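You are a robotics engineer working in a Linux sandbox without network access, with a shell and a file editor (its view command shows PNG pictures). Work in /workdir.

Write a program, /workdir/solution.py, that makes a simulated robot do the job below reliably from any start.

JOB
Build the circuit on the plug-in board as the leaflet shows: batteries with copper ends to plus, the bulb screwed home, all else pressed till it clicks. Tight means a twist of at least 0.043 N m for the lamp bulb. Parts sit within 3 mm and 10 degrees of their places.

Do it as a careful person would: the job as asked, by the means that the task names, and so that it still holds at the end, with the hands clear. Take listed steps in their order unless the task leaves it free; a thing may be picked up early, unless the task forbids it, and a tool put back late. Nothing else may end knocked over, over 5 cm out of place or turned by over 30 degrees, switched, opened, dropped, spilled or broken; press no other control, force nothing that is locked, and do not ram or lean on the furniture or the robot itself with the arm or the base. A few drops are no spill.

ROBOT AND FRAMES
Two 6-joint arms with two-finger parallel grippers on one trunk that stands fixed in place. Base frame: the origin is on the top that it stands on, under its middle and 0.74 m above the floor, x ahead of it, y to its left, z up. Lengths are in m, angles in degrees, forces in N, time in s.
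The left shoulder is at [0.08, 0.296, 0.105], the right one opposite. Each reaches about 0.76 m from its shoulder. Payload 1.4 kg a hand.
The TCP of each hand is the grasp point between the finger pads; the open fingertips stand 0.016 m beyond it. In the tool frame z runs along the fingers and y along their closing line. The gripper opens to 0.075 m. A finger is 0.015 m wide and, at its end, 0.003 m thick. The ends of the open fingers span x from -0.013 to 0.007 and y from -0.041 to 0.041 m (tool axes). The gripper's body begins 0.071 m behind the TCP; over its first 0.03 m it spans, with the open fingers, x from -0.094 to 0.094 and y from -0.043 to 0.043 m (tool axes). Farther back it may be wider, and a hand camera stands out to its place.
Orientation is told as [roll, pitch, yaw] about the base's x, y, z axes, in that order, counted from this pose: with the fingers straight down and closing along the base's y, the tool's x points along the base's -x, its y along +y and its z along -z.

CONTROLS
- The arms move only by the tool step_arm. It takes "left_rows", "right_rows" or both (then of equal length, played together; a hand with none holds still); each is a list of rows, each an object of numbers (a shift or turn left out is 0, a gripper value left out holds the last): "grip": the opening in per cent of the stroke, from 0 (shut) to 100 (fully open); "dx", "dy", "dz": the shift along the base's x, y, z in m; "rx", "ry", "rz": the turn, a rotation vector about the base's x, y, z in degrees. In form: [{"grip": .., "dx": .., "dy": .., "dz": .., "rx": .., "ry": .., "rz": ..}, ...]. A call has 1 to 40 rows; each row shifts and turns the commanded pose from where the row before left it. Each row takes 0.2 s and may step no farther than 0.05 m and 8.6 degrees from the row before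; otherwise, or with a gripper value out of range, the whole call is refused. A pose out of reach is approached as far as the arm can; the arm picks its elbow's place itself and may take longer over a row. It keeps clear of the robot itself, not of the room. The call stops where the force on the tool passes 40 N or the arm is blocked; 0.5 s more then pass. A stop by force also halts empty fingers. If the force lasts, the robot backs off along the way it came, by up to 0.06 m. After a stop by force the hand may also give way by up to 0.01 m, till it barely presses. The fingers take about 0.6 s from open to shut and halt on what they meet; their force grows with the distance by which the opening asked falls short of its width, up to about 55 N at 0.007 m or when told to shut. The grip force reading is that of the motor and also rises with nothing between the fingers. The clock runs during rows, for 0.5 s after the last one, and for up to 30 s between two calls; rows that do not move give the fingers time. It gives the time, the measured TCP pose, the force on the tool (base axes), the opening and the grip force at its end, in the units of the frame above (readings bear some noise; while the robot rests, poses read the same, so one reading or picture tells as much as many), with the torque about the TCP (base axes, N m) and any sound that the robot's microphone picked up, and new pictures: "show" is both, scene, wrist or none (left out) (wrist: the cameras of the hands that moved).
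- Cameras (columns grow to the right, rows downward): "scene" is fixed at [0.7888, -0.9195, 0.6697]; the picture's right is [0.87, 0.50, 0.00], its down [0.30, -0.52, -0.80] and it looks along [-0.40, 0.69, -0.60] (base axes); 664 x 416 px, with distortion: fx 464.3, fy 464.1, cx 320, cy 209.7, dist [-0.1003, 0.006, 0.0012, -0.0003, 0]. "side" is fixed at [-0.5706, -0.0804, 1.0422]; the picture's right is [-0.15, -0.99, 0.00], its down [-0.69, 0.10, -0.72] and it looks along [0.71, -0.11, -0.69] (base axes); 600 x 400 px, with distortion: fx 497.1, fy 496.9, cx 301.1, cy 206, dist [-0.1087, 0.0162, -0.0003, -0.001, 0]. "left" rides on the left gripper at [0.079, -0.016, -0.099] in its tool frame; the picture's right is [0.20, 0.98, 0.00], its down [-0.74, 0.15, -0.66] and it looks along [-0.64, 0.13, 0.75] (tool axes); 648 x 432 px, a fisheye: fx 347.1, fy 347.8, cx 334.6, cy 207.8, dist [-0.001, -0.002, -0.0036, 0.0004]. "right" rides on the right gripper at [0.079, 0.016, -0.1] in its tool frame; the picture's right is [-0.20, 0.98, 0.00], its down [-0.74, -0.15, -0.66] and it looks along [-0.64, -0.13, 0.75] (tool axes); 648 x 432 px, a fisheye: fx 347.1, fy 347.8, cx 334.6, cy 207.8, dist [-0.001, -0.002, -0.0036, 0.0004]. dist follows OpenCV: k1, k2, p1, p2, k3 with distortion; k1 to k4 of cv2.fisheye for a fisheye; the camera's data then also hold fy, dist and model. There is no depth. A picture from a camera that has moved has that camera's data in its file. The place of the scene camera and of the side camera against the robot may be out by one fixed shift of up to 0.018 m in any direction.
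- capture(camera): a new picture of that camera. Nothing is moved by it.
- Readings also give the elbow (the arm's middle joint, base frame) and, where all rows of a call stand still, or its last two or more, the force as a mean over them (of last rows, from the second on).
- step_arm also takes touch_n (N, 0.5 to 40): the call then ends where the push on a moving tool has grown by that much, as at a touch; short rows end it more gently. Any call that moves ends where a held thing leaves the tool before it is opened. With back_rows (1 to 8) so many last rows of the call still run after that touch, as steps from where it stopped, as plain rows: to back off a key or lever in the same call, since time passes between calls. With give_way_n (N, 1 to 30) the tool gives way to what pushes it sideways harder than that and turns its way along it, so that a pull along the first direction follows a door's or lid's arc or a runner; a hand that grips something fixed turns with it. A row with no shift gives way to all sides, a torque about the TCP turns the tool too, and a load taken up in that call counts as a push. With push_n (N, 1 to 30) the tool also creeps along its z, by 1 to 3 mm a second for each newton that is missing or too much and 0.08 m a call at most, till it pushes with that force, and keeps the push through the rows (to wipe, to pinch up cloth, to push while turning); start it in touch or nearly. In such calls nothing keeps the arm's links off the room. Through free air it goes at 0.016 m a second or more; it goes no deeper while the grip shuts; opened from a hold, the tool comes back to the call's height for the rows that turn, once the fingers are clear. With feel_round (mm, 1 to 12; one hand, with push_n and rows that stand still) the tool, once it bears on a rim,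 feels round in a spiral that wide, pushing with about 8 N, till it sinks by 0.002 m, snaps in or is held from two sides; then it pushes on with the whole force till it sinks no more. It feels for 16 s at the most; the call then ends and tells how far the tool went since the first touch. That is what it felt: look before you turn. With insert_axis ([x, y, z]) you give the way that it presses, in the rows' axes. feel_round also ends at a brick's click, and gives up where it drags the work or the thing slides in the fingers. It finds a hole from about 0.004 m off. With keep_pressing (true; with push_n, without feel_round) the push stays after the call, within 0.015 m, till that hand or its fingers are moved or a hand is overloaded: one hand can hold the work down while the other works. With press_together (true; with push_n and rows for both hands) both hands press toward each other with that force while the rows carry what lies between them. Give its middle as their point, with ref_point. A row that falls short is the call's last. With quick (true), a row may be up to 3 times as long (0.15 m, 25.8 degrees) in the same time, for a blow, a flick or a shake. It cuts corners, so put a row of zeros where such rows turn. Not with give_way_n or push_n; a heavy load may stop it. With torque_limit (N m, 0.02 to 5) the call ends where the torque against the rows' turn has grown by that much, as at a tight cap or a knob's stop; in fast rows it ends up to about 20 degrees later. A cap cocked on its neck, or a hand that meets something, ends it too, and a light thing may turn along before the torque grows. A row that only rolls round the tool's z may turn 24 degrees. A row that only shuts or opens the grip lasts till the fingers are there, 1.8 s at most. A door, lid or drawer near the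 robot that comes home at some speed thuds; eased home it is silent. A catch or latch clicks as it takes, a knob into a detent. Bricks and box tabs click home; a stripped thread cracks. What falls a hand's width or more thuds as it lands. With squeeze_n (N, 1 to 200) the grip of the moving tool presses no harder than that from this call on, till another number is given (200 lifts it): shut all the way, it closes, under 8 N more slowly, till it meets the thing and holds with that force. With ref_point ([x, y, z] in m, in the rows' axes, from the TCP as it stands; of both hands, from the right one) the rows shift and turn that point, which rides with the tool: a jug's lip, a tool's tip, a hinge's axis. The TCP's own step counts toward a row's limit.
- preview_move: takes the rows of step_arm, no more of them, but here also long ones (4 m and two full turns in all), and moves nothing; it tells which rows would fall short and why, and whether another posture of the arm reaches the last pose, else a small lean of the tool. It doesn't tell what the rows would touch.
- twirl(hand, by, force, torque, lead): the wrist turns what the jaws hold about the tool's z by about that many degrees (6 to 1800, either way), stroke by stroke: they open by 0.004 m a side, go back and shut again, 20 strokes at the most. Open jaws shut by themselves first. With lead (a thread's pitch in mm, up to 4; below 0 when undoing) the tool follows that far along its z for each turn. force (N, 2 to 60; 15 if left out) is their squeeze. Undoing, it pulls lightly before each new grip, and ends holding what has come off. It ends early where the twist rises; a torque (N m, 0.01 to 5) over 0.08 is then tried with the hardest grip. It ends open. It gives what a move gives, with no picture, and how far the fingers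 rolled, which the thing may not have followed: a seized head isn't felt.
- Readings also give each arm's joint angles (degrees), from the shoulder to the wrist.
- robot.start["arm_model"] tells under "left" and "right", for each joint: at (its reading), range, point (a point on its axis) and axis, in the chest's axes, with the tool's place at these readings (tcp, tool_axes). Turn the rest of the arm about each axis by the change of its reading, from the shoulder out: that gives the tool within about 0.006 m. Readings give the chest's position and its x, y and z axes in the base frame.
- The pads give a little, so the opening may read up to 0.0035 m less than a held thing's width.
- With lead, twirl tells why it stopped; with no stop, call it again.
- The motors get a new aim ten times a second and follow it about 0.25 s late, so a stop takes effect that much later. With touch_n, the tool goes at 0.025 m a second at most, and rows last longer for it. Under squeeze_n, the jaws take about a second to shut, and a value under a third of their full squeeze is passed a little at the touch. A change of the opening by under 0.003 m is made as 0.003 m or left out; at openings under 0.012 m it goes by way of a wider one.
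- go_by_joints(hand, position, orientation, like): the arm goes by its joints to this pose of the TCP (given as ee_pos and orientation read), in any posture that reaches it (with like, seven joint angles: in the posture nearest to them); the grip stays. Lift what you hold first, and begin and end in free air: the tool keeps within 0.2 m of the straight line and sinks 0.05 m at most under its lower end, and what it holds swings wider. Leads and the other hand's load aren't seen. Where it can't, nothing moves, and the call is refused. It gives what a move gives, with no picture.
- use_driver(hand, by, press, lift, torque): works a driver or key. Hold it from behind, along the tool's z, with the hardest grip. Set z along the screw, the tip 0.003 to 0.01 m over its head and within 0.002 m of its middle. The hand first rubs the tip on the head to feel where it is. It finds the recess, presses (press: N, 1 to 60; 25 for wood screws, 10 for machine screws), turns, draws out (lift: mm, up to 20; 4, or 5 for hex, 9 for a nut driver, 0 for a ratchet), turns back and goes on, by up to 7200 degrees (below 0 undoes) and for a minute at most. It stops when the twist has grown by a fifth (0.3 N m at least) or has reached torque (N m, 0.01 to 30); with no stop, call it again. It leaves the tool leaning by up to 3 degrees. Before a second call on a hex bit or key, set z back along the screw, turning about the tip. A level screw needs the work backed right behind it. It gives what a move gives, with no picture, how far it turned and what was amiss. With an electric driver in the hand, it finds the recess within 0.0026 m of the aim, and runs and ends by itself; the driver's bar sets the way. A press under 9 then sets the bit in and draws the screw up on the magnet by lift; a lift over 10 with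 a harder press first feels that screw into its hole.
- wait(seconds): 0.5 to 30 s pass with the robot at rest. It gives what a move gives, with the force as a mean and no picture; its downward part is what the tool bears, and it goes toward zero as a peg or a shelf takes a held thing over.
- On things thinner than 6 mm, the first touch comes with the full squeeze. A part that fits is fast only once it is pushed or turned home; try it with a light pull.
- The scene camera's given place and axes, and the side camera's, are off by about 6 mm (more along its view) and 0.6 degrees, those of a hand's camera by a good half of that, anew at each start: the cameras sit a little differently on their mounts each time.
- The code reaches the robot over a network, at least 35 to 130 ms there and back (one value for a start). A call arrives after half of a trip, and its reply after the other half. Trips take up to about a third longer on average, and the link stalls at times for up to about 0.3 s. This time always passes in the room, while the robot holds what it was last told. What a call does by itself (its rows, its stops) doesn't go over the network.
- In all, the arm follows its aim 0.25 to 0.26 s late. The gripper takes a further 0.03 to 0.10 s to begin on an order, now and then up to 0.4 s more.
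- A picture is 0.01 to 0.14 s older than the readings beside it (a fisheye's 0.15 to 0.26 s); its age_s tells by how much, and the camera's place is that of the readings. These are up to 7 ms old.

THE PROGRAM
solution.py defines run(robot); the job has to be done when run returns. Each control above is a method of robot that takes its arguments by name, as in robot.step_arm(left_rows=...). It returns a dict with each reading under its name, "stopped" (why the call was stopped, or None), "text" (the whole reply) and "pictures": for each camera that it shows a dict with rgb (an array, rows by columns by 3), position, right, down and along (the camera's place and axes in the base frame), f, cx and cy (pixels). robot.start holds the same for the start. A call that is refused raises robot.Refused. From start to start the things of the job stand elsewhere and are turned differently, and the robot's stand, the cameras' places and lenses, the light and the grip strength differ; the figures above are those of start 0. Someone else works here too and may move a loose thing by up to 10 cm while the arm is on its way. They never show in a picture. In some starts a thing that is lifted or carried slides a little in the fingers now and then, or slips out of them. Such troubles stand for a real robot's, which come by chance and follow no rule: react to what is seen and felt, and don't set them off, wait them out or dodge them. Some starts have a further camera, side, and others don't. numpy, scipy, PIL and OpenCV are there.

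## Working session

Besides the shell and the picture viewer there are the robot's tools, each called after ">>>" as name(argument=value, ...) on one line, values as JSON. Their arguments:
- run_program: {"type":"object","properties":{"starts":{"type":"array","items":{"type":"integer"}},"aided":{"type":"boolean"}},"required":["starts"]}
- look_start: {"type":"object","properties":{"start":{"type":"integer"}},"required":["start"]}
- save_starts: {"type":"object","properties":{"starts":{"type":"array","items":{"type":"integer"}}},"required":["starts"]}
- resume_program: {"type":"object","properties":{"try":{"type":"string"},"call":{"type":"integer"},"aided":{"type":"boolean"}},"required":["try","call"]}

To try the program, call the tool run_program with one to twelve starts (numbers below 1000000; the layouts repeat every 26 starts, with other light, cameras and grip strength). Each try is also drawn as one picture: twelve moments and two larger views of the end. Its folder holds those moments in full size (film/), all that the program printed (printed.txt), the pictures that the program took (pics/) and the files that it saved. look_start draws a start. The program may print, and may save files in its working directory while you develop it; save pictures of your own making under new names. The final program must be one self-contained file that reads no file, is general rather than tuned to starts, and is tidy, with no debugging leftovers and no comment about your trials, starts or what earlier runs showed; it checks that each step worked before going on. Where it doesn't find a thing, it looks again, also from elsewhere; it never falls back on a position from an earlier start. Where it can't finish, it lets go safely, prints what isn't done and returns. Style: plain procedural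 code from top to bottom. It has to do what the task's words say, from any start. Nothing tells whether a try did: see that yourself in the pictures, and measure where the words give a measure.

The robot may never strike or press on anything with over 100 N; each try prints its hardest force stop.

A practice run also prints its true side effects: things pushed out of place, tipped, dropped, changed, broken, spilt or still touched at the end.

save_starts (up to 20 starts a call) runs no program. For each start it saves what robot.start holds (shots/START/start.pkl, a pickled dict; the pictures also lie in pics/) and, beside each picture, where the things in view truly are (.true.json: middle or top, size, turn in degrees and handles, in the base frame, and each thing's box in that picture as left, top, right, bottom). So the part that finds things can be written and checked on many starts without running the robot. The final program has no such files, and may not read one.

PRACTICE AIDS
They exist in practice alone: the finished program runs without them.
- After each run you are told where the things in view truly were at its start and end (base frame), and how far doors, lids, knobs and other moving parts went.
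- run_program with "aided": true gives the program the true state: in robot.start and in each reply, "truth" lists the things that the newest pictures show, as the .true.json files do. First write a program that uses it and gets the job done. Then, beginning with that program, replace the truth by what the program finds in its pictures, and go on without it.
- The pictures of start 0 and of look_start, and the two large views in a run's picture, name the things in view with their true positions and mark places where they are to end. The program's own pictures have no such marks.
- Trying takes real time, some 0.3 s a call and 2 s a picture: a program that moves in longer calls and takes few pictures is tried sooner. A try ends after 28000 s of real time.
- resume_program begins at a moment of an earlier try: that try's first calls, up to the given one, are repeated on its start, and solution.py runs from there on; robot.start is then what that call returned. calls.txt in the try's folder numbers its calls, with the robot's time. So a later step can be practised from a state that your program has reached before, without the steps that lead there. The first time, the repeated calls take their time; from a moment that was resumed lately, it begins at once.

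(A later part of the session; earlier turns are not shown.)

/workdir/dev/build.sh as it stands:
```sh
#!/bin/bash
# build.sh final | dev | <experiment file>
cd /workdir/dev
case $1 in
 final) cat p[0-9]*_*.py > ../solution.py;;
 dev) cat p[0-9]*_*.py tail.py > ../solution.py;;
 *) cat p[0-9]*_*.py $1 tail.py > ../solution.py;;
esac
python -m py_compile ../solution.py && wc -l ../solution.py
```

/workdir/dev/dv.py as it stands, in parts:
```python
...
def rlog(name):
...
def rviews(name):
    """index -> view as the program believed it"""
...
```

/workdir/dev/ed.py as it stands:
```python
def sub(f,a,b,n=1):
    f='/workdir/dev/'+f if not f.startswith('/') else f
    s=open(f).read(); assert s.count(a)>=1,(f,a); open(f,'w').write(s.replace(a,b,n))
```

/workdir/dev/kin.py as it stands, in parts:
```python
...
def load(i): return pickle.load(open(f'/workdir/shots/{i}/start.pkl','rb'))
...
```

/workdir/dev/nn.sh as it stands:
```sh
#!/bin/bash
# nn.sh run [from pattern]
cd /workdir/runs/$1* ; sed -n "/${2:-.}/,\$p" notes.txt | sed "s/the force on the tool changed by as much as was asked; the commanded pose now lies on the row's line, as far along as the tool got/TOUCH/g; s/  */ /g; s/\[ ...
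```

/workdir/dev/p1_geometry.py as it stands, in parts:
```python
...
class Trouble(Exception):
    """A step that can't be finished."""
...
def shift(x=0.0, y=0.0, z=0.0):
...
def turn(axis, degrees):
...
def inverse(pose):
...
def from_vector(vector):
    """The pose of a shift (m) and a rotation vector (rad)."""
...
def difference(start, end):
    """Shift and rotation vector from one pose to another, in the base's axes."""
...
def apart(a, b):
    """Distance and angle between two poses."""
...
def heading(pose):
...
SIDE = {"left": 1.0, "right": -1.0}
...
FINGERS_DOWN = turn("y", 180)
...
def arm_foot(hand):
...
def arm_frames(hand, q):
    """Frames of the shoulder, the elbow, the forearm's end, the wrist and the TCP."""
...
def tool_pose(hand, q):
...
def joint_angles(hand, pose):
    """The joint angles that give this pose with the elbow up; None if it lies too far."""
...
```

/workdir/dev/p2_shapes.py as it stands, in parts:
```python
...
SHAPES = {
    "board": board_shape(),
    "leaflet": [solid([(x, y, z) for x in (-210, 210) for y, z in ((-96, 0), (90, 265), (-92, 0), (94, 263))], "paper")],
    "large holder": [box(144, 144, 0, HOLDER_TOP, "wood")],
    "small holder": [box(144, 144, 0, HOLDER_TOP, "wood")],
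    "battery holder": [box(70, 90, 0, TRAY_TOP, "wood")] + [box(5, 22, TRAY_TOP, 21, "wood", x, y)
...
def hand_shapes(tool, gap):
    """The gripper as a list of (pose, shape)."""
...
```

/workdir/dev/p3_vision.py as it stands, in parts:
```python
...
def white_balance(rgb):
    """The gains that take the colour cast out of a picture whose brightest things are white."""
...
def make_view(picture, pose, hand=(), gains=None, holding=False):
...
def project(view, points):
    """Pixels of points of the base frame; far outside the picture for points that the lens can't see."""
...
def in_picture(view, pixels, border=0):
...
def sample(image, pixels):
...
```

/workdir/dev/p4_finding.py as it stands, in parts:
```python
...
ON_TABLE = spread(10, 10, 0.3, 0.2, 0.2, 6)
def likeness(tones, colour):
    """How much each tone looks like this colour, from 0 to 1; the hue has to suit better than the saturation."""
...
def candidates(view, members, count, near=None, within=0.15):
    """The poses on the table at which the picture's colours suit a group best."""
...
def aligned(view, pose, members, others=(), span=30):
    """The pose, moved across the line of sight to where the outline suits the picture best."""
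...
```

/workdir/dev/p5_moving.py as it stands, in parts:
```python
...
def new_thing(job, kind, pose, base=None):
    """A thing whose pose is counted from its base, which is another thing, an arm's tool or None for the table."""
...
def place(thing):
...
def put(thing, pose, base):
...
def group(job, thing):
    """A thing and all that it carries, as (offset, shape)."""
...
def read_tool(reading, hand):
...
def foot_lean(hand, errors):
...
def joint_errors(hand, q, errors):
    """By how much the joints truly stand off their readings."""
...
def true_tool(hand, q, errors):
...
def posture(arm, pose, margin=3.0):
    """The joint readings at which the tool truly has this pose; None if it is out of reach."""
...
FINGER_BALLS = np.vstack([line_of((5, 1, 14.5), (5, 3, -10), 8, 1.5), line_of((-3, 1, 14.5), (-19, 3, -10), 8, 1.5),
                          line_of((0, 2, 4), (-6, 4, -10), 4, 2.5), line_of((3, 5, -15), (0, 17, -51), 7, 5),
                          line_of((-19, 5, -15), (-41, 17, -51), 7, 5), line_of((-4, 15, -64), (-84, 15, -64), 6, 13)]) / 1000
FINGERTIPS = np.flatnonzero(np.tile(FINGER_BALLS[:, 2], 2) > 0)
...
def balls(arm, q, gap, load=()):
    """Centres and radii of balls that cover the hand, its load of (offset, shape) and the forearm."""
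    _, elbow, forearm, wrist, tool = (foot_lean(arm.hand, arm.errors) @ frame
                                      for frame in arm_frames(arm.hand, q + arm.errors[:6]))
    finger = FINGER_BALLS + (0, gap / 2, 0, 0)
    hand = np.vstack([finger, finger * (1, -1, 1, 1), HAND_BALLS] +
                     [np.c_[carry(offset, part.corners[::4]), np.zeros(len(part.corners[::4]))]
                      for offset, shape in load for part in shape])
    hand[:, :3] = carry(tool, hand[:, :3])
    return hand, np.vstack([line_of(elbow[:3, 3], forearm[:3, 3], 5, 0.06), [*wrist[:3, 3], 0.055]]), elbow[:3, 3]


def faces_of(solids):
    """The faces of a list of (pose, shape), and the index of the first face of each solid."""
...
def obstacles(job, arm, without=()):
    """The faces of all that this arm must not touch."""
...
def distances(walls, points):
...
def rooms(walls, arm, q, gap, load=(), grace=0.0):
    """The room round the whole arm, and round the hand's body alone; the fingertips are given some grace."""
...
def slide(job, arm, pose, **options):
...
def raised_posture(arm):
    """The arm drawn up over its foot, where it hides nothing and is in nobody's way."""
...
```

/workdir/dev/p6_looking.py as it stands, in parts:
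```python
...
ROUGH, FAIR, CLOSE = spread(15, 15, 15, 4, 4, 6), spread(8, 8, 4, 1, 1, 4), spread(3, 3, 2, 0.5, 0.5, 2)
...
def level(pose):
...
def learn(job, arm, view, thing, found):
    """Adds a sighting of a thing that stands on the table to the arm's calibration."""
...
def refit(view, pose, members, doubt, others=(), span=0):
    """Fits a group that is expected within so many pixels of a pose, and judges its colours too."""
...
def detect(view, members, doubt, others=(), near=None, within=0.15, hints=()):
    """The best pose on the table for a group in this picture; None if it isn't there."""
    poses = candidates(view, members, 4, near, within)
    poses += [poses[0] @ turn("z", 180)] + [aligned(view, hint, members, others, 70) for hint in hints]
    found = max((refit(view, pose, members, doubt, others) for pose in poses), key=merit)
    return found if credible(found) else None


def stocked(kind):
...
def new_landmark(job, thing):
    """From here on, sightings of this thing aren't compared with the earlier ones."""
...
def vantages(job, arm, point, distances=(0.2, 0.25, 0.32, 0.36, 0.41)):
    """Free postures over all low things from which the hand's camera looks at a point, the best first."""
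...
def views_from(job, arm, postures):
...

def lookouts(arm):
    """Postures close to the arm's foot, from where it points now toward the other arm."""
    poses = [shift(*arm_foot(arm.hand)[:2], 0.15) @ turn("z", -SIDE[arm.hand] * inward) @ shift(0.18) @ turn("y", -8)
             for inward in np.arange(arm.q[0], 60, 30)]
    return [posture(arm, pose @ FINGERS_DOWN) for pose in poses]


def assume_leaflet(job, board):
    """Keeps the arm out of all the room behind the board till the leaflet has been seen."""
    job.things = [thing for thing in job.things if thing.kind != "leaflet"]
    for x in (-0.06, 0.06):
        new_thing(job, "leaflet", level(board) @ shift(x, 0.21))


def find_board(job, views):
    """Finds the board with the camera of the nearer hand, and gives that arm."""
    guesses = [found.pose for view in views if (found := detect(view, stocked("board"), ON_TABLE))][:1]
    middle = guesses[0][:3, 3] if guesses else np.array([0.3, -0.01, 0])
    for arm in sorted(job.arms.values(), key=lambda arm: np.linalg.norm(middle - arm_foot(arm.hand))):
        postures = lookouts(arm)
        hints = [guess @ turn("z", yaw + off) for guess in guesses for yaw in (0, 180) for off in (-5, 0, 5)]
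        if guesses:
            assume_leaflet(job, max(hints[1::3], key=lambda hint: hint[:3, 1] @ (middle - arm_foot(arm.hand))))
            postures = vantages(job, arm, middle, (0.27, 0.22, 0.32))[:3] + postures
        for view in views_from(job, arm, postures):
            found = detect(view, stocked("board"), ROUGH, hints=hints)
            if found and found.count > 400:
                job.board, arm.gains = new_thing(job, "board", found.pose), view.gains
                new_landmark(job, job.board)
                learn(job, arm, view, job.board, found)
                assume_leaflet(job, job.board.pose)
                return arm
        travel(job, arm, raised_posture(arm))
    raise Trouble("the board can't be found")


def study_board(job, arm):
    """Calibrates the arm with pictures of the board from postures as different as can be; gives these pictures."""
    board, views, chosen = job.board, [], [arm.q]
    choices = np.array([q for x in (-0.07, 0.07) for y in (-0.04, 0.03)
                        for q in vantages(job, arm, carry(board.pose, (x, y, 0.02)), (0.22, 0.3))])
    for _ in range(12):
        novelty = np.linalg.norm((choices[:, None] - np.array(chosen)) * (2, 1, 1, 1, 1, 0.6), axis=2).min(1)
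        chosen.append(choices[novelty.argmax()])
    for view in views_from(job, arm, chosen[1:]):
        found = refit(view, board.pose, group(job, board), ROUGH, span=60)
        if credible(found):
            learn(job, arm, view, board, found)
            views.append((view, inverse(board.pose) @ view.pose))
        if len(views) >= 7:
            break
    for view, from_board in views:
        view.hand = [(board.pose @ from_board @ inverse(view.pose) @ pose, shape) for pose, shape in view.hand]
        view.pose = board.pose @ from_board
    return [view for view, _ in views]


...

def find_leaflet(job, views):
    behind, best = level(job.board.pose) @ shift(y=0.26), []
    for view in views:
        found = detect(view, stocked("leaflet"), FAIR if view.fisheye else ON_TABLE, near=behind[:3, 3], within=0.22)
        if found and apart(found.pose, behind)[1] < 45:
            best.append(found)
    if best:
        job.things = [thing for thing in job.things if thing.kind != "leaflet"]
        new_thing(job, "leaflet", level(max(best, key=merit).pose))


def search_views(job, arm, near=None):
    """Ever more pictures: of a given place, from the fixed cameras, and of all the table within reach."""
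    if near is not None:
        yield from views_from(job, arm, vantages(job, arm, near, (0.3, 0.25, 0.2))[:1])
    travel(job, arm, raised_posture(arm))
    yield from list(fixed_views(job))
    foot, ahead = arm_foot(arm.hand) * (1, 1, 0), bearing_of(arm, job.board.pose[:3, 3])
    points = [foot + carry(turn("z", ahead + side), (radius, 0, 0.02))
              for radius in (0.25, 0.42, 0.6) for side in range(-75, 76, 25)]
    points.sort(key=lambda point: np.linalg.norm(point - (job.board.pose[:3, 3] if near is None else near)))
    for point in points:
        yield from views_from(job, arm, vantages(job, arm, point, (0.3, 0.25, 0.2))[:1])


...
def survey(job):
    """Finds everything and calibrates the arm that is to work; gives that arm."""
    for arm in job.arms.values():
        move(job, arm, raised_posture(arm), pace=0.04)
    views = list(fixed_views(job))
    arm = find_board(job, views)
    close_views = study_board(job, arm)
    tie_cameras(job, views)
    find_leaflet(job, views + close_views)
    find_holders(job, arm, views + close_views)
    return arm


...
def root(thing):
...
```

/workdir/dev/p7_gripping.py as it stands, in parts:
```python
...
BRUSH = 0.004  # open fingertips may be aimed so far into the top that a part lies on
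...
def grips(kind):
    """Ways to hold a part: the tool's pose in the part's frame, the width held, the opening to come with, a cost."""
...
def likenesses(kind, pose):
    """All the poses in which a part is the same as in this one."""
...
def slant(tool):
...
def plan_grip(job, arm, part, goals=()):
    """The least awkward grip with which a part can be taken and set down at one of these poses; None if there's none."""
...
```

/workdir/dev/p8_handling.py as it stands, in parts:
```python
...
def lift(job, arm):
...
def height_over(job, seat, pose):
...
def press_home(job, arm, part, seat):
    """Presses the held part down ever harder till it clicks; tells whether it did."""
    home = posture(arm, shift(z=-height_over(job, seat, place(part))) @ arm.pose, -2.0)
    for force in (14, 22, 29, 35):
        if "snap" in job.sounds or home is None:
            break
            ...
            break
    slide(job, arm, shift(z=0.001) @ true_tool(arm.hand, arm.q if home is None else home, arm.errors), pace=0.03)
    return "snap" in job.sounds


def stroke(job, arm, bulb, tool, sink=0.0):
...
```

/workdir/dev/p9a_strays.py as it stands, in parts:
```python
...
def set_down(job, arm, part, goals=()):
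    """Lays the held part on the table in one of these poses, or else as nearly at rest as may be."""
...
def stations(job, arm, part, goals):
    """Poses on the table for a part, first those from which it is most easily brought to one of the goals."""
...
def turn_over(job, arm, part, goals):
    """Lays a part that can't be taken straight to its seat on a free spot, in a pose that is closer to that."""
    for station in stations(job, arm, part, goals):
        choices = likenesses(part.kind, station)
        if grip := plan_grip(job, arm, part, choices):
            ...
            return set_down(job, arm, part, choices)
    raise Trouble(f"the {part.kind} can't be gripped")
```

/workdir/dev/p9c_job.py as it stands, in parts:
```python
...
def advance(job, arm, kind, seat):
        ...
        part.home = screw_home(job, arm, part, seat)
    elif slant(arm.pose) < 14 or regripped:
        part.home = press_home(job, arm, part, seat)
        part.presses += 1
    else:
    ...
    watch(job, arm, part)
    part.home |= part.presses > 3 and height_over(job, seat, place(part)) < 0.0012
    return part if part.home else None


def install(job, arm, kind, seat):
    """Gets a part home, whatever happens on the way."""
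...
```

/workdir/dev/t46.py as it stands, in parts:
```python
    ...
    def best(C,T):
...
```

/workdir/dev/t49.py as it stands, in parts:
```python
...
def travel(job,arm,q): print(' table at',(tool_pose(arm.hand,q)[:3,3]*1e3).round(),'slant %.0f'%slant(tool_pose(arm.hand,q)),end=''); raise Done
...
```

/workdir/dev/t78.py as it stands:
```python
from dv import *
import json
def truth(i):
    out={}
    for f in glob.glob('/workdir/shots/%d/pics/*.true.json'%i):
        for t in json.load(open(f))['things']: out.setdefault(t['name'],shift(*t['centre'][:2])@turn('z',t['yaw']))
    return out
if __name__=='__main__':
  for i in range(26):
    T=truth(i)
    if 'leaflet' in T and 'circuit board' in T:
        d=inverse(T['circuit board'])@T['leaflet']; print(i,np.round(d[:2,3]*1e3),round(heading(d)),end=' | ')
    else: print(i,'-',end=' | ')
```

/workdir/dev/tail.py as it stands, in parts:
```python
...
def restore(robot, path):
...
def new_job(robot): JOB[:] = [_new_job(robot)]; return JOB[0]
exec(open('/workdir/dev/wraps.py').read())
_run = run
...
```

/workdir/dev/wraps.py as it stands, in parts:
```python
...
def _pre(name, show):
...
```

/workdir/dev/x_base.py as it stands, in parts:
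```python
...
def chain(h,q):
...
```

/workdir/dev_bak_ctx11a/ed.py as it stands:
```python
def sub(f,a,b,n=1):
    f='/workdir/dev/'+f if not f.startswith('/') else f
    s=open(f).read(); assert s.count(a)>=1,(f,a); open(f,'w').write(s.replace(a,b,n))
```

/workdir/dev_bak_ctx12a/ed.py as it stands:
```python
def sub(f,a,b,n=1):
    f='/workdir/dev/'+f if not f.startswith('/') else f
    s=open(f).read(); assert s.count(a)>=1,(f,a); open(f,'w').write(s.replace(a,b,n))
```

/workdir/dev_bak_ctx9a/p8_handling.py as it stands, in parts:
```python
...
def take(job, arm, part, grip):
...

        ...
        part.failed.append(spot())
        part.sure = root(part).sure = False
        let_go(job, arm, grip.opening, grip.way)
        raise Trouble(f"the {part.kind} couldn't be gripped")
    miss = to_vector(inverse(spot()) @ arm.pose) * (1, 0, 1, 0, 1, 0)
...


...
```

```bash
cd /workdir/dev && python - <<'E'
from ed import sub
s=open('p6_looking.py').read()
a=s.index('def find_leaflet'); b=s.index('def search_views')
new='''def find_leaflet(job, views):
    """Finds the pose behind the board at which the lower edges of the leaflet part paper from other things best."""
    slope, pose = np.array([0, 0.574, 0.819]), level(job.board.pose) @ shift(y=0.265)
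    edges = [(x, -0.096, 0) for x in np.linspace(-0.19, 0.19, 10)]
    edges += [(0.21 * side, -0.096, 0) + slope * up for side in (-1, 1) for up in np.linspace(0.02, 0.14, 6)]
    inward = np.array([slope] * 10 + [(-side, 0, 0) for side in (-1, 1) for _ in range(6)])
    for step, reach in ((0.01, (20, 10, 10)), (0.003, (5, 5, 5))):
        poses = np.array([pose @ shift(i * step, j * step) @ turn("z", 300 * k * step)
                          for i, j, k in product(*(range(-count, count + 1) for count in reach))])
        pairs = np.stack([edges + step * inward, edges - step * inward], 1)
        points, score = np.einsum("pij,nkj->pnki", poses[:, :3, :3], pairs) + poses[:, None, None, :3, 3], 0
        for view in views:
            pixels = project(view, points)
            paper = sample(likeness(view.tone, "paper"), pixels)
            score += ((paper[..., 0] - paper[..., 1]) * in_picture(view, pixels).all(2)).sum(1)
        pose = poses[score.argmax()]
    job.things = [thing for thing in job.things if thing.kind != "leaflet"]
    new_thing(job, "leaflet", pose)
    return score.max()


'''
open('p6_looking.py','w').write(s[:a]+new+s[b:])
E
cat > t79.py <<'E'
from dv import *
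from t78 import truth
import os
def survey_views(n):
    f='/tmp/sv_%s.pkl'%n
    if os.path.exists(f): return pickle.load(open(f,'rb'))
    d='/workdir/runs/'+n; L=rlog(n); last=pickle.load(open(d+'/start.pkl','rb'))
    idx=[i for i,l in enumerate(L) if l[0]=='capture' and 'study_board' in l[1]]
    fixed=[(c,p,sn['cameras'][c]) for nm,st,kw,r,sn in L[:5] for c,p in (r.get('pictures') or {}).items() if c not in SIDE]
    out=[]; B=None; leaf=[]
    if idx:
      sn=L[idx[-1]+1][4]; B=[T for k,T,b in sn['things'] if k=='board'][0]; leaf=[T for k,T,b in sn['things'] if k=='leaflet']
      for i,(nm,st,kw,r,_) in enumerate(L[:idx[-1]+1]):
        if 'right_ee_pos' in r: last=r
        for c,p in (r.get('pictures') or {}).items():
            if c in SIDE and i in idx:
                q=joint_angles(c,read_tool(last,c)); T=true_tool(c,q,sn['errors'][c])
                out.append((p,T@sn['mount'][c]@from_vector(sn['errors'][c][8:14]),T,last[c+'_finger_gap']))
    r=(out,B,leaf,fixed); pickle.dump(r,open(f,'wb')); return r
def dec(p): return dict(p,rgb=cv2.imdecode(p['rgb'],1))
RUNS=[d.split('/')[-1] for d in sorted(glob.glob('/workdir/runs/02[46]_*')+glob.glob('/workdir/runs/03[2348]_*'))]
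if __name__=='__main__':
  for n in RUNS:
    P,B,leaf,_=survey_views(n)
    if not P: continue
    g=white_balance(dec(P[0][0])['rgb']); V=[make_view(dec(p),C,hand_shapes(T,gap),g) for p,C,T,gap in P]
    job=SimpleNamespace(things=[]); job.board=new_thing(job,'board',B); t0=time.time(); sc=find_leaflet(job,V)
    d=inverse(B)@job.things[-1].pose; T=truth(int(n[9:])%26)
    t=inverse(T['circuit board'])@T['leaflet'] if 'leaflet' in T and 'circuit board' in T else None; o=inverse(B)@leaf[0]
    f=lambda d:'%5.0f %4.0f %5.1f'%(d[0,3]*1e3,d[1,3]*1e3,heading(d))
    print(n,'score %3.0f'%sc,'| new',f(d),'| old',f(o),'| true',t is not None and f(t),'%.1fs'%(time.time()-t0))
E
python t79.py
```

```text
024_start101 score  25 | new   141  218   3.9 | old   -62  213   0.5 | true   147  212   0.0 1.4s
024_start106 score  16 | new    12  255   8.7 | old   -67  209   1.6 | true     3  245  10.0 1.4s
024_start118 score  44 | new  -145  220   5.1 | old  -146  210   5.5 | true  -147  213   6.0 1.3s
024_start120 score  39 | new    23  319  13.2 | old    27  309  12.3 | true    27  314  12.0 1.2s
026_start213 score  28 | new    73  240  10.8 | old   105  244   8.7 | true    75  239   9.0 1.2s
026_start219 score  29 | new    30  238   6.6 | old   -78  201   3.9 | true    34  246   1.0 1.2s
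026_start227 score  25 | new   134  227 -15.3 | old   126  221 -14.6 | true False 1.2s
026_start230 score  31 | new    99  310  -5.4 | old   -65  210   1.3 | true   102  298 -10.0 1.3s
026_start232 score  39 | new   -52  321  14.7 | old   -69  309  16.3 | true   -59  311  17.0 1.4s
032_start336 score  35 | new   -55  322  15.9 | old   -42  311  10.1 | true   -59  311  17.0 1.3s
032_start340 score  31 | new    12  258   8.7 | old   107  269  11.3 | true     3  245  10.0 1.4s
032_start342 score  44 | new   131  262   4.5 | old   214  264   6.3 | true   127  259   5.0 1.3s
032_start357 score  48 | new   136  223 -15.0 | old   114  226 -13.9 | true False 1.2s
032_start360 score  31 | new    99  310  -7.2 | old   102  294 -14.8 | true   102  298 -10.0 1.3s
033_start357 score  28 | new   134  227 -15.6 | old   114  226 -13.9 | true False 1.3s
033_start362 score  55 | new   -52  321  14.7 | old   -45  315  11.3 | true   -59  311  17.0 1.3s
033_start368 score  51 | new   136  265   2.7 | old   128  254   4.1 | true   127  259   5.0 1.3s
033_start386 score  37 | new    99  310  -7.2 | old   102  294 -14.7 | true   102  298 -10.0 1.3s
034_start418 score  34 | new     7  252   9.6 | old    15  267   7.2 | true     3  245  10.0 1.2s
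034_start419 score  35 | new    71  294   8.7 | old    98  285   1.0 | true    69  287   9.0 1.3s
034_start421 score  29 | new    85  242   8.1 | old   164  253   8.9 | true    75  239   9.0 1.4s
034_start432 score  17 | new    18  324  16.5 | old    28  314  11.0 | true    27  314  12.0 1.3s
034_start434 score  28 | new   -53  247   0.9 | old  -133  245   0.9 | true   -58  254  -1.0 1.1s
034_start436 score  46 | new   162  254 -19.8 | old   152  243 -24.7 | true   154  251 -18.0 1.2s
038_start443 score  34 | new   -70  281  -5.7 | old   -73  263  -1.6 | true   -78  270   0.0 1.2s
038_start451 score  28 | new   147  240  -9.9 | old   141  247  -4.2 | true   147  233 -10.0 1.3s
038_start453 score  38 | new    39  244   3.0 | old    23  238   4.4 | true    34  246   1.0 1.2s
038_start455 score  43 | new   -68  275  -7.8 | old  -150  280  -9.2 | true False 1.3s
038_start459 score  38 | new   103  244 -16.2 | old   -66  211   2.0 | true    94  241 -15.0 1.2s
```

```bash
cd /workdir/dev && python - <<'E'
from ed import sub
sub('p6_looking.py','''    new_thing(job, "leaflet", pose)
    return score.max()
''','''    new_thing(job, "leaflet", pose @ shift(y=-0.006))
''')
sub('p6_looking.py','''    poses = candidates(view, members, 4, near, within)
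    poses += [poses[0] @ turn("z", 180)] + [aligned(view, hint, members, others, 70) for hint in hints]
''','''    poses = [pose @ turn("z", yaw) for pose in candidates(view, members, 10, near, within) for yaw in (0, 180)]
    poses += [aligned(view, hint, members, others, 70) for hint in hints]
''')
sub('p6_looking.py','find_leaflet(job, views + close_views)','find_leaflet(job, close_views)')
s=open('p6_looking.py').read()
a=s.index('def lookouts'); b=s.index('def assume_leaflet'); c=s.index('def find_board'); d=s.index('def study_board')
look='''def lookouts(job):
    """Pictures from close to each arm's foot, from where the arm points now toward the other arm."""
    for arm in job.arms.values():
        rest, foot = raised_posture(arm), shift(*arm_foot(arm.hand)[:2], 0.15)
        poses = [foot @ turn("z", -SIDE[arm.hand] * inward) @ shift(0.18) @ turn("y", -8) @ FINGERS_DOWN
                 for inward in np.arange(arm.q[0], 60, 20)]
        views = list(views_from(job, arm, [posture(arm, pose) for pose in poses]))
        travel(job, arm, rest)
        yield from views


'''
fb='''def find_board(job, views):
    """Finds the board in any picture and then with the camera of the nearer hand; gives that arm."""
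    for guess in filter(None, (detect(view, stocked("board"), ROUGH if view.fisheye else ON_TABLE) for view in views)):
        middle = guess.pose[:3, 3]
        arm = min(job.arms.values(), key=lambda arm: np.linalg.norm(middle - arm_foot(arm.hand)))
        hints = [level(guess.pose) @ turn("z", yaw + off) for yaw in (0, 180) for off in (-5, 0, 5)]
        assume_leaflet(job, max(hints[1::3], key=lambda hint: hint[:3, 1] @ (middle - arm_foot(arm.hand))))
        for view in views_from(job, arm, vantages(job, arm, middle, (0.27, 0.22, 0.32))[:4]):
            found = detect(view, stocked("board"), ROUGH, hints=hints)
            if found and found.count > 400:
                job.board, arm.gains = new_thing(job, "board", found.pose), view.gains
                new_landmark(job, job.board)
                learn(job, arm, view, job.board, found)
                assume_leaflet(job, job.board.pose)
                return arm
        travel(job, arm, raised_posture(arm))
        job.things = []
    raise Trouble("the board can't be found")


'''
s=s[:a]+look+s[b:c]+fb+s[d:]
s=s.replace('arm = find_board(job, views)','arm = find_board(job, chain(views, lookouts(job)))')
open('p6_looking.py','w').write(s)
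E
cat > t80.py <<'E'
from t79 import *
for n in RUNS:
    P,B,leaf,fixed=survey_views(n); T=truth(int(n[9:])%26); s=n
    for c,p,C in fixed:
        v=make_view(dec(p),C); t0=time.time(); f=detect(v,stocked('board'),ON_TABLE)
        ref=T.get('circuit board',B)
        s+=' | %s '%c+('None' if f is None else '%3.0fmm %4.0f s%.2f c%.2f n%d'%(1e3*np.linalg.norm((f.pose-ref)[:2,3]),(heading(f.pose)-heading(ref)+90)%360-90,f.share,f.colour,f.count))
    print(s,'%.1fs'%(time.time()-t0))
V=rviews('038_start448')
for i,v in V.items():
    f=detect(v,stocked('board'),ROUGH if v.fisheye else ON_TABLE); print(i,f and (np.round(f.pose[:3,3]*1e3),round(heading(f.pose)),f.share,f.count))
E
python t80.py
```

```text
024_start101 | scene  10mm    0 s0.68 c0.58 n263 | side  13mm   -1 s0.78 c0.70 n234 1.2s
024_start106 | scene  14mm   -0 s0.71 c0.65 n325 | side   2mm   -1 s0.60 c0.64 n175 1.0s
024_start118 | scene  27mm   -0 s0.46 c0.72 n147 | side  37mm    0 s0.56 c0.71 n215 0.9s
024_start120 | scene  11mm   -1 s0.48 c0.66 n247 | side  31mm    0 s0.64 c0.79 n356 1.0s
026_start213 | scene  21mm    0 s0.71 c0.66 n295 | side   9mm    1 s0.52 c0.62 n245 0.8s
026_start219 | scene  11mm   -0 s0.68 c0.70 n356 | side   5mm   -0 s0.56 c0.68 n288 0.9s
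026_start227 | scene  11mm    0 s0.75 c0.62 n311 | side   7mm    0 s0.53 c0.58 n230 0.9s
026_start230 | scene  12mm    0 s0.75 c0.68 n262 | side   6mm    0 s0.70 c0.64 n212 0.9s
026_start232 | scene   1mm    1 s0.86 c0.71 n325 | side   6mm    1 s0.55 c0.71 n182 0.8s
032_start336 | scene  10mm    1 s0.83 c0.72 n313 | side  15mm    1 s0.62 c0.63 n294 0.9s
032_start340 | scene  14mm    0 s0.71 c0.71 n378 | side   5mm   -1 s0.56 c0.69 n227 0.9s
032_start342 | scene  12mm    0 s0.62 c0.65 n266 | side  31mm    0 s0.45 c0.64 n124 0.8s
032_start357 | scene  12mm   -0 s0.74 c0.67 n317 | side  18mm   -1 s0.55 c0.70 n198 0.8s
032_start360 | scene  15mm    0 s0.79 c0.67 n338 | side  15mm   -0 s0.47 c0.70 n295 0.9s
033_start357 | scene  12mm   -0 s0.74 c0.67 n317 | side  18mm   -1 s0.55 c0.70 n198 0.8s
033_start362 | scene   5mm    0 s0.57 c0.66 n214 | side None 0.9s
033_start368 | scene  11mm   -0 s0.53 c0.64 n249 | side  16mm    0 s0.68 c0.61 n170 0.8s
033_start386 | scene  14mm    1 s0.71 c0.63 n326 | side  13mm    1 s0.55 c0.62 n171 0.8s
034_start418 | scene  24mm    1 s0.75 c0.73 n359 | side  27mm    0 s0.47 c0.72 n267 0.9s
034_start419 | scene  13mm    0 s0.85 c0.73 n363 | side  23mm    0 s0.59 c0.66 n175 0.8s
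034_start421 | scene   2mm    1 s0.71 c0.64 n241 | side None 0.8s
034_start432 | scene  26mm    0 s0.52 c0.72 n288 | side None 0.8s
034_start434 | scene  12mm   -0 s0.47 c0.74 n215 | side  17mm    1 s0.55 c0.71 n310 0.9s
034_start436 | scene   7mm   -1 s0.64 c0.95 n252 | side  37mm    0 s0.53 c0.71 n202 0.8s
038_start443 | scene  18mm   -0 s0.80 c0.69 n283 | side  27mm    0 s0.58 c0.73 n178 0.8s
038_start448 | scene None | side None 0.9s
038_start451 | scene  14mm   -1 s0.59 c0.72 n379 | side   3mm   -1 s0.52 c0.72 n326 0.9s
038_start453 | scene  28mm   -0 s0.54 c0.73 n223 | side  18mm   -0 s0.71 c0.70 n347 1.0s
038_start455 | scene   6mm   -0 s0.64 c0.68 n291 | side  21mm    0 s0.48 c0.72 n315 0.9s
038_start459 | scene   9mm    0 s0.71 c0.65 n288 | side None 1.0s
3 None
4 None
6 (array([ 378., -182.,    1.]), -57, np.float64(0.7245179063360881), 1089)
8 (array([ 379., -192.,   -3.]), -57, np.float64(0.7014652014652014), 1092)
11 (array([ 427., -177.,   -1.]), -52, np.float64(0.6263440860215054), 372)
13 None
```

```bash
cd /workdir/dev && python - <<'E'
from ed import sub
sub('p6_looking.py','''    for arm in job.arms.values():
        rest, foot''','''    for arm in reversed(job.arms.values()):
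        rest, foot''')
E
./nn.sh 038_start451 . 150 | grep -v -E "follow|detect|learn board" | tail -42; cat > t81.py <<'E'
from dv import *
job=SimpleNamespace(robot=None,**pickle.load(open('/workdir/runs/038_start451/cp_step1.pkl','rb')))
arm=job.arms['right']; part=[t for t in job.things if t.kind=='battery' and not t.home][0]
print(place(part)[:3,3],arm.errors[:8])
for t in job.things: print(t.kind,np.round(place(t)[:3,3]*1e3),round(heading(place(t))),end='; ')
print()
put(part, max(likenesses(part.kind, place(part)), key=lambda pose: round(pose[2, 2], 3)), part.base)
walls=obstacles(job,arm,[part]); out=[]
for g in grips('battery'):
    tool=place(part)@g.tool; q=posture(arm,tool,-3)
    if q is None: continue
    out.append((q[2],slant(tool),posture(arm,tool) is not None,posture(arm,shift(z=.012)@tool,0.) is not None,*(1e3*np.array(rooms(walls,arm,q,g.opening,grace=BRUSH))),g.width*1e3,*q))
np.set_printoptions(precision=1); out=np.array(out); print(len(out)); print(out[np.argsort(-out[:,4])][:10]); print(out[np.argsort(-out[:,0])][:6])
b=plan_grip(job,arm,part); print(b and (slant(place(part)@b.tool),b.cost,b.opening,b.berth))
for t in job.things:
    if t.kind=='large holder': t.pose=shift(z=-1)
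b=plan_grip(job,arm,part); print(b and (slant(place(part)@b.tool),b.cost,b.opening,b.berth))
E
python t81.py
```

```text
28 t58 checkpoint step0
30 t64 learn battery holder [744.81 -402.22 -0.7 ] -38.55 share 0.79 214 col 0.74 [0. 0.65 0.13 -1.75 -0.12 2.16]
33 t69 refit_part battery [-2.48 0.77 -0.68 -0.02 -0.03 -0.99] 0.48 69 0.29
35 t71 refit_part battery [-1.6 0.24 -1.08 0. 0. 1.03] 0.45 78 0.21
38 t75 take battery gap 12.8 miss [-2.66 -0. 2.06 -0. -0.44 0. ]
43 t83 refit_part battery F [-0.22 -0.8 -0.33 -0. -0. -0. ] 0.42 65 0.94
43 t83 insert Trouble: the battery has slid in the fingers
43 t83 advance Trouble: the battery has slid in the fingers
48 t92 set_down battery [295.93 -394.53 8.07]
48 t92 advance False
50 t94 patches battery wrist 1 [293. -388. 0.]
52 t96 patches battery wrist 1 [292. -386. 0.]
54 t98 refit_part battery [-1.52 -1.33 0.09 -1.08 -2.12 0.77] 0.93 54 0.8
54 t98 refit_part battery [-3.91 -0.44 -1.75 0.64 1.49 -3.59] 0.52 60 0.77
54 t98 refit_part battery [-3.55 -0.31 -1.59 0.64 1.41 -3.16] 0.51 61 0.77
54 t98 refit_part battery [-1.11 -1.59 0.04 -0.55 -1.05 0.9 ] 0.88 57 0.81
54 t98 refit_part battery [-1.67 -1.12 0.04 -0.98 -1.97 0.47] 0.89 57 0.81
54 t98 identify battery True [296.87 -389.95 8.11] tilt 1.12 None
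57 t102 refit_part battery [1.56 1.29 0.29 0.88 2.14 -0.89] 0.94 107 0.98
59 t103 refit_part battery [-0.94 0.32 2.15 1.06 2.06 -1.11] 0.85 121 0.94
61 t105 take battery gap 13.0 miss [0.54 0. 0.31 0. 0.29 0. ]
64 t110 refit_part battery F [0.36 0.75 0.42 -0. -0. 0. ] 0.81 70 0.55
66 t111 refit_part battery F [0.43 0.43 0.33 -0. 0. 0.01] 0.44 68 0.56
66 t111 insert Trouble: the battery has slid in the fingers
66 t111 advance Trouble: the battery has slid in the fingers
68 t113 refit_part battery F [-0.05 0.06 0.02 -0. 0. 0. ] 0.97 68 0.54
70 t114 refit_part battery F [-0.03 0.13 0.04 0. -0. -0. ] 0.97 68 0.6
73 t118 move insert z 57.34 sl 12.72 n 2 F [0.6 -0.3 0. ] T [-0.01 0. -0.01]
73 t118 insert battery slant 12.72 [0.46 0.41 7.87 0.47 -0.04 -0.07] F [0.6 -0.3 0. ]
74 t118 ! play<move<w<press_home {'heard': 'snap'}
74 t120 move press_home z 46.09 sl 12.22 n 1 F [2.6 1.7 13.8] T [-0.09 -0.1 0. ]
75 t121 press_home battery True [0.68 -0.37 -1.53] turn [0.13 0.02 0.19] F [-2.5 0.1 -2.8]
78 t124 refit_part battery [0.07 0.16 -2.06 -0.01 -0.03 -0.19] 0.71 99 0.99
78 t124 advance True
78 t124 install battery DONE
78 t124 checkpoint step1
78 t124 advance Trouble: the battery can't be gripped
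78 t124 advance Trouble: the battery can't be gripped
78 t124 advance Trouble: the battery can't be gripped
78 t124 advance Trouble: the battery can't be gripped
78 t124 advance Trouble: the battery can't be gripped
78 t124 install Trouble: the battery can't be gripped
[ 0.7559 -0.3869  0.0264] [ 0.      0.6636  0.1511 -1.7688 -0.1204  2.1925 -0.0018 -0.0108]
board [ 408. -161.    1.] -41; leaflet [663. -39. -18.] -50; large holder [ 541. -413.   -3.] -38; lamp [ 485. -420.   22.] -38; switch [ 548. -469.   23.] -38; link [ 534. -357.   23.] -38; link [ 597. -406.   23.] -38; small holder [158. -97.  -0.] -44; motor [133. -73.  26.] -44; link [ 152. -154.   26.] -44; buzzer [215. -90.  26.] -44; battery holder [ 741. -405.    4.] -41; battery [ 756. -387.   26.] -41; bulb holder [219. 107.  -2.] -68; bulb [186.  94.  10.] -68; propeller [236. 114.  10.] -68; battery [ 443. -101.   32.] -41; 
497
[[ 37.5  56.7   1.    1.   -1.1   5.6  14.   -4.4  67.7  37.5  22.3 109.2  34.5]
 [ 32.9  56.7   1.    1.   -1.2   5.4  14.   -4.6  70.1  32.9  24.6 109.   34.4]
 [ 26.7  56.7   0.    0.   -1.3   5.3  14.   -4.9  73.2  26.7  27.6 108.8  34.2]
 [ 46.   58.    1.    1.   -2.    4.4  14.   -5.3  64.2  46.   15.4 106.2  37.5]
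 [ 42.7  58.    1.    1.   -2.1   4.3  14.   -5.6  65.9  42.7  16.9 106.   37.3]
 [ 38.9  58.    1.    1.   -2.1   4.2  14.   -5.8  67.8  38.9  18.7 105.8  37.2]
 [ 33.2  53.6   1.    1.   -2.3  15.2  14.   -6.3  69.3  33.2  26.9 102.2  37.9]
 [ 26.9  53.6   0.    0.   -2.3  15.1  14.   -6.6  72.4  26.9  30.  102.   37.7]
 [ 35.7  57.4   1.    1.   -2.8  19.6  14.  -14.4  71.2  35.7  19.6  72.3  50.3]
 [ 52.5  59.5   1.    1.   -2.8   3.3  14.   -6.2  61.7  52.5   9.2 103.3  40.6]]
[[  81.2   75.2    1.     1.   -30.3  -30.3   14.    -5.7   60.8   81.2  -35.1   82.2 -108.7]
 [  81.2   75.2    1.     1.   -30.3  -30.3   14.    -5.7   60.8   81.2  -35.1   82.2 -108.7]
 [  81.    74.     1.     1.   -29.6  -27.3   14.    -7.3   60.1   81.   -32.6   75.8 -109.4]
 [  81.    74.     1.     1.   -29.6  -27.3   14.    -7.3   60.1   81.   -32.6   75.8 -109.4]
 [  80.6   76.5    1.     1.   -33.4  -33.4   14.    -4.1   62.    80.6  -37.1   88.5 -108.2]
 [  80.6   76.5    1.     1.   -33.4  -33.4   14.    -4.1   62.    80.6  -37.1   88.5 -108.2]]
None
None
```

```bash
cd /workdir/dev && cat >> t81.py <<'E'
print('--- limiting pairs')
rows=[]
for g in grips('battery'):
    tool=place(part)@g.tool; q=posture(arm,tool)
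    if q is None or posture(arm,shift(z=.012)@tool,0.) is None: continue
    hand,fore,_=balls(arm,q,g.opening); hand[FINGERTIPS,3]-=BRUSH
    best=[]
    for t in job.things:
        if t is part: continue
        for j,so in enumerate(SHAPES[t.kind]):
            if so.printed: continue
            d=distances(faces_of([(place(t),[so])]),hand[:,:3])-hand[:,3]; best.append((round(d.min()*1e3,1),t.kind,j,int(d.argmin())))
    best.append((round((hand[:,2]-hand[:,3]).min()*1e3,1),'table',0,int((hand[:,2]-hand[:,3]).argmin())))
    best.sort(); l=inverse(place(part))@tool
    rows.append((best[0][0],round(slant(tool)),g.opening,np.round(l[:3,3]*1e3),best[:3]))
rows.sort(key=lambda r:-r[0])
for r in rows[:8]: print(r)
print(len(FINGER_BALLS)); print(np.round(FINGER_BALLS*1e3,1).tolist())
E
python t81.py | sed -n '/limiting/,$p' | sed 's/np.float64//g'; cat t71.py
```

```text
--- limiting pairs
((-1.1), 57, 0.024, array([-11.,  -3.,   8.]), [((-1.1), 'battery holder', 0, 40), ((2.4), 'battery holder', 2, 45), ((5.6), 'table', 0, 92)])
((-1.2), 57, 0.024, array([-6., -3.,  8.]), [((-1.2), 'battery holder', 0, 40), ((2.4), 'battery holder', 2, 45), ((4.7), 'battery holder', 1, 61)])
((-2.0), 58, 0.024, array([-11.,  -3.,   7.]), [((-2.0), 'battery holder', 0, 40), ((2.4), 'battery holder', 2, 45), ((4.4), 'table', 0, 92)])
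((-2.1), 58, 0.024, array([-6., -3.,  7.]), [((-2.1), 'battery holder', 0, 40), ((2.4), 'battery holder', 2, 45), ((3.8), 'battery holder', 1, 61)])
((-2.1), 58, 0.024, array([-1., -3.,  7.]), [((-2.1), 'battery holder', 0, 40), ((2.1), 'battery holder', 1, 62), ((3.4), 'battery holder', 2, 46)])
((-2.3), 54, 0.024, array([-10.,  -4.,   8.]), [((-2.3), 'battery holder', 0, 40), ((2.7), 'battery holder', 2, 45), ((6.0), 'battery holder', 1, 61)])
((-2.8), 63, 0.024, array([-6., -5.,  6.]), [((-2.8), 'battery holder', 0, 40), ((1.1), 'table', 0, 92), ((1.6), 'battery holder', 2, 45)])
((-2.8), 62, 0.024, array([-5., -7.,  6.]), [((-2.8), 'battery holder', 0, 41), ((-0.2), 'battery holder', 1, 61), ((1.9), 'battery holder', 2, 45)])
40
[[5.0, 1.0, 14.5, 1.5], [5.0, 1.3, 11.0, 1.5], [5.0, 1.6, 7.5, 1.5], [5.0, 1.9, 4.0, 1.5], [5.0, 2.1, 0.5, 1.5], [5.0, 2.4, -3.0, 1.5], [5.0, 2.7, -6.5, 1.5], [5.0, 3.0, -10.0, 1.5], [-3.0, 1.0, 14.5, 1.5], [-5.3, 1.3, 11.0, 1.5], [-7.6, 1.6, 7.5, 1.5], [-9.9, 1.9, 4.0, 1.5], [-12.1, 2.1, 0.5, 1.5], [-14.4, 2.4, -3.0, 1.5], [-16.7, 2.7, -6.5, 1.5], [-19.0, 3.0, -10.0, 1.5], [0.0, 2.0, 4.0, 2.5], [-2.0, 2.7, -0.7, 2.5], [-4.0, 3.3, -5.3, 2.5], [-6.0, 4.0, -10.0, 2.5], [3.0, 5.0, -15.0, 5.0], [2.5, 7.0, -21.0, 5.0], [2.0, 9.0, -27.0, 5.0], [1.5, 11.0, -33.0, 5.0], [1.0, 13.0, -39.0, 5.0], [0.5, 15.0, -45.0, 5.0], [0.0, 17.0, -51.0, 5.0], [-19.0, 5.0, -15.0, 5.0], [-22.7, 7.0, -21.0, 5.0], [-26.3, 9.0, -27.0, 5.0], [-30.0, 11.0, -33.0, 5.0], [-33.7, 13.0, -39.0, 5.0], [-37.3, 15.0, -45.0, 5.0], [-41.0, 17.0, -51.0, 5.0], [-4.0, 15.0, -64.0, 13.0], [-20.0, 15.0, -64.0, 13.0], [-36.0, 15.0, -64.0, 13.0], [-52.0, 15.0, -64.0, 13.0], [-68.0, 15.0, -64.0, 13.0], [-84.0, 15.0, -64.0, 13.0]]
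from t19 import *
import t19
rng=np.random.default_rng(int(sys.argv[1]))
for i in range(int(sys.argv[1]),26,2):
    s='%2d'%i; t0=time.time()
    for rep in range(3):
        job,arm=fake(i); arm.errors[:8]=rng.normal(0,1,8)*[0,1,1,1.5,1.5,2,.008,.008]
        tray=[t for t in job.things if t.kind=='battery holder'][0]; tray.pose=shift(*rng.normal(0,.004,2))@tray.pose@turn('z',rng.normal(0,2))
        job.things=[t for t in job.things if root(t).kind!='large holder']
        B=sorted([t for t in job.things if t.kind=='battery'],key=lambda t:np.linalg.norm(place(t)[:3,3]-arm_foot(arm.hand)))
        if np.linalg.norm((place(B[1])[:3,3]-arm_foot(arm.hand))[:2])<.6: break
        forget(job,B[0]); b=plan_grip(job,arm,B[1])
        s+=' | NONE' if b is None else ' | sl%2.0f b%2.0f c%3.0f o%2.0f'%(slant(place(B[1])@b.tool),b.berth*1e3,b.cost,b.opening*1e3)
    for k,*g in G[-2:]:
        job,arm=fake(i); p=[t for t in job.things if t.kind==k][0]; new_thing(job,'lamp' if k=='bulb' else 'motor',shift(g[0]/1e3,g[1]/1e3,.022),job.board)
        b=plan_grip(job,arm,p,likenesses(k,job.board.pose@shift(*np.array(g)/1e3))); s+=' | %s '%k[:4]+('NONE' if b is None else 'sl%2.0f c%3.0f'%(slant(place(p)@b.tool),b.cost))
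    print(s,'%.0fs'%(time.time()-t0),flush=True)
```

```bash
cd /workdir/dev && cat > t82.py <<'E'
from dv import *
for d in sorted(glob.glob('/workdir/runs/03[348]_*/cp_step1.pkl')):
    job=SimpleNamespace(robot=None,**pickle.load(open(d,'rb'))); arm=max(job.arms.values(),key=lambda a:len(a.sightings))
    s=d[14:26]+' sag '+str(np.round(arm.errors[14:],1))
    for q in (np.array([0,68,38,22,100,30.]),np.array([0,25,90,65,90,0.])):
        a=true_tool(arm.hand,q,arm.errors); b=foot_lean(arm.hand,arm.errors)@tool_pose(arm.hand,q+arm.errors[:6])
        s+=' '+str(np.round((b-a)[:3,3]*1e3,1))
    print(s)
E
python t82.py
```

```text
033_start357 sag [-0.1 -0.4  2.4 -0.5] [ 0.2  0.  -1. ] [-0.7 -0.  -0.5]
033_start362 sag [1.3 0.1 2.3 2.5] [ 1.9  0.  10.1] [0.4 0.  2.7]
033_start368 sag [1.  0.7 4.  0.9] [ 3.3 -0.   9.6] [ 0.8 -0.   2.4]
033_start386 sag [ 0.8 -0.3  1.5  3.7] [0.9 0.  5.2] [-0.2  0.   1.3]
034_start418 sag [ 0.7  0.5 -0.6  3.3] [ 1.  -0.   5.9] [0.9 0.  1.7]
034_start419 sag [ 0.8 -0.5  5.5 -0.1] [1.9 0.  5.4] [-0.7  0.   1. ]
034_start421 sag [-0.2  0.3  1.5  0.4] [ 0.7 -0.  -0.1] [ 0.2  0.  -0.1]
034_start432 sag [ 0.4 -0.1  3.3 -0.9] [ 1.3 -0.   3.3] [-0.2  0.   0.6]
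034_start434 sag [-0.2  0.1  2.1 -1.2] [ 0.6  0.  -0.4] [-0.1 -0.  -0.2]
034_start436 sag [0.3 0.1 1.9 2.2] [ 1.  -0.   2.6] [ 0.1 -0.   0.6]
038_start443 sag [ 0.8 -0.8  3.5  1.2] [ 1.1 -0.   4.9] [-0.8 -0.   1. ]
038_start451 sag [-0.8 -0.4  1.  -0.5] [-0.8 -0.  -6. ] [-0.8 -0.  -1.8]
038_start453 sag [ 0.5 -0.2  1.4  0.3] [0.7 0.  3.2] [-0.1  0.   0.8]
038_start455 sag [-0.3  0.6  2.6  2. ] [1.3 0.  0.4] [ 0.4  0.  -0. ]
038_start459 sag [ 0.9 -0.1  1.6  0.2] [1.2 0.  6.9] [0.1 0.  1.8]
```

```bash
cd /workdir/dev && python - <<'E'
from ed import sub
sub('p5_moving.py','''    _, elbow, forearm, wrist, tool = (foot_lean(arm.hand, arm.errors) @ frame
                                      for frame in arm_frames(arm.hand, q + arm.errors[:6]))
''','''    frames = arm_frames(arm.hand, q + joint_errors(arm.hand, q, arm.errors))
    _, elbow, forearm, wrist, tool = foot_lean(arm.hand, arm.errors) @ np.array(frames)
''')
sub('p9a_strays.py','''    for station in stations(job, arm, part, goals):
        choices''','''    for station in stations(job, arm, part, goals) if plan_grip(job, arm, part) else ():
        choices''')
sub('p9a_strays.py','''    raise Trouble(f"the {part.kind} can't be gripped")
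''','''    root(part).sure = False
    raise Trouble(f"the {part.kind} can't be gripped")
''')
E
python t81.py | sed 's/np.float64//g' | sed -n '4,8p;20,26p'; cat t19.py
```

```text
[[ 38.9  58.    1.    1.    3.1   9.3  14.   -5.8  67.8  38.9  18.7 105.8  37.2]
 [ 46.7  59.5   1.    1.    3.1   8.2  14.   -6.7  64.8  46.7  12.  102.8  40.3]
 [ 35.1  55.4   1.    1.    3.   18.5  14.   -7.8  69.2  35.1  22.7  98.6  40.4]
 [ 26.7  56.7   0.    0.    2.9  10.5  14.   -4.9  73.2  26.7  27.6 108.8  34.2]
 [ 27.4  51.5   0.    0.    2.8  28.9  14.   -8.3  71.9  27.4  31.5  94.8  40.5]
((55.43449466214967), (77.7385653168294), 0.024, (0.018559794403627934))
((55.43449466214958), (77.73856531682655), 0.024, (0.018559794403628052))
--- limiting pairs
((3.1), 58, 0.024, array([-1., -3.,  7.]), [((3.1), 'battery holder', 2, 46), ((4.0), 'battery holder', 0, 40), ((4.1), 'battery holder', 4, 48)])
((3.1), 59, 0.024, array([-1., -4.,  7.]), [((3.1), 'battery holder', 2, 46), ((3.2), 'battery holder', 0, 40), ((3.5), 'battery holder', 1, 61)])
((3.0), 55, 0.024, array([-0., -4.,  7.]), [((3.0), 'battery holder', 0, 40), ((3.7), 'battery holder', 2, 46), ((4.3), 'battery holder', 4, 48)])
((2.7), 56, 0.02, array([ 0., -6.,  7.]), [((2.7), 'battery holder', 0, 40), ((2.9), 'battery holder', 1, 61), ((2.9), 'battery holder', 2, 46)])
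from t12 import *
class R: pass
def fake(i):
    r=R(); r.start=load(i); job=new_job(r); TP=true_poses(i); job.board=new_thing(job,'board',TP['board'])
    arm=job.arms['left' if TP['board'][1,3]>0 else 'right']
    for a in job.arms.values(): a.q=raised_posture(a); a.pose=tool_pose(a.hand,a.q)
    new_thing(job,'leaflet',TP['leaflet'] if 'leaflet' in TP else TP['board']@shift(0,.26))
    for k in SEATS:
        if SEATS[k]:
            h=new_thing(job,k,TP[k])
            for (o,_),(p,*_) in zip(stocked(k)[1:],SEATS[k]): new_thing(job,p,o,h)
    return job,arm
G=[('battery',-12,69,33.4),('battery',-74,69,33.4),('switch',68,69,22),('lamp',48,23,22),('link',-48,23,22),('link',48,-23,22),('motor',-48,-23,22),('buzzer',48,-69,22),('link',-48,-69,22),('bulb',48,23,48),('propeller',-48,-23,69)]
if __name__=='__main__':
  for i in range(int(sys.argv[1]),26,2):
    job,arm=fake(i); s='%2d'%i; t0=time.time()
    for k,*g in G:
        g=job.board.pose@shift(*np.array(g)/1e3); goals=likenesses(k,g)
        o=[(b,p) for p in job.things if p.kind==k and not p.home and (b:=plan_grip(job,arm,p,goals))]
        if not o: s+=' %s NONE '%k[:3]; continue
        b,p=min(o,key=lambda x:x[0].cost); w=obstacles(job,arm,[p]); st=plan_setting(w,arm,b.tool,b.opening,goals)
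        s+=' %s %2.0f/%2.0f%s'%(k[:3],slant(place(p)@b.tool),slant(st.goal@b.tool),'L' if b.width>.04 else ' ')
        if k=='battery' or b.berth<.012: s+='b%2.0f c%3.0f'%(b.berth*1e3,b.cost)
        put(p,st.goal,job.board); p.home=True
    print(s,'%.0fs'%(time.time()-t0),flush=True)
```

```bash
cd /workdir/dev && python - <<'E'
from ed import sub
sub('p8_handling.py','''    return "snap" in job.sounds

''','''    put(part, shift(z=max(0.0, -height_over(job, seat, place(part)))) @ place(part), arm)
    return "snap" in job.sounds


def comes_out(job, arm):
    """Pulls lightly at the held part; tells whether it leaves the board, and else lowers it again."""
    start = arm.pose
    slide(job, arm, shift(z=0.014) @ start)
    board = refit(look(job, arm), job.board.pose, group(job, job.board), ROUGH).pose
    if (inverse(board) @ arm.pose - inverse(job.board.pose) @ start)[2, 3] > 0.006:
        return True
    slide(job, arm, start, pace=0.004)
    return False

''')
sub('p9c_job.py','''    elif slant(arm.pose) < 14 or regripped:
''','''    elif part.presses > 2:
        part.presses = 0
        part.home = part.seated = not comes_out(job, arm)
        if not part.home:
            lift(job, arm)
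            return set_down(job, arm, part)
    elif slant(arm.pose) < 14 or regripped:
''')
sub('p9c_job.py','''    part.home |= part.presses > 3 and height_over(job, seat, place(part)) < 0.0012
''','')
open('wraps.py','a').write('''_pre('comes_out', lambda job, arm: (lambda r, b=arm.pose: (r, difference(b, arm.pose) * _U, 'F', np.array(job.reading[arm.hand + '_force']))))\n''')
E
cat > e20.py <<'E'


def run(robot):
    job = restore(robot, '038_start459/cp_step2.pkl'); arm = job.arms['right']; job.board.sure = True
    job.step = 0
    for x in (-.074, -.012):
        seat = shift(x, .069, .0334)
        part = min([t for t in job.things if t.kind == 'battery'], key=lambda t: np.linalg.norm(t.pose[:3, 3] - seat[:3, 3]))
        part.home, part.presses = False, 3
        part.pose = min(likenesses('battery', shift(z=.003 if x < -.05 else 0) @ seat), key=lambda p: apart(p, part.pose)[1])
        install(job, arm, 'battery', seat)
    look(job, arm)
E
./build.sh e20.py
```

```text
2007 ../solution.py
```

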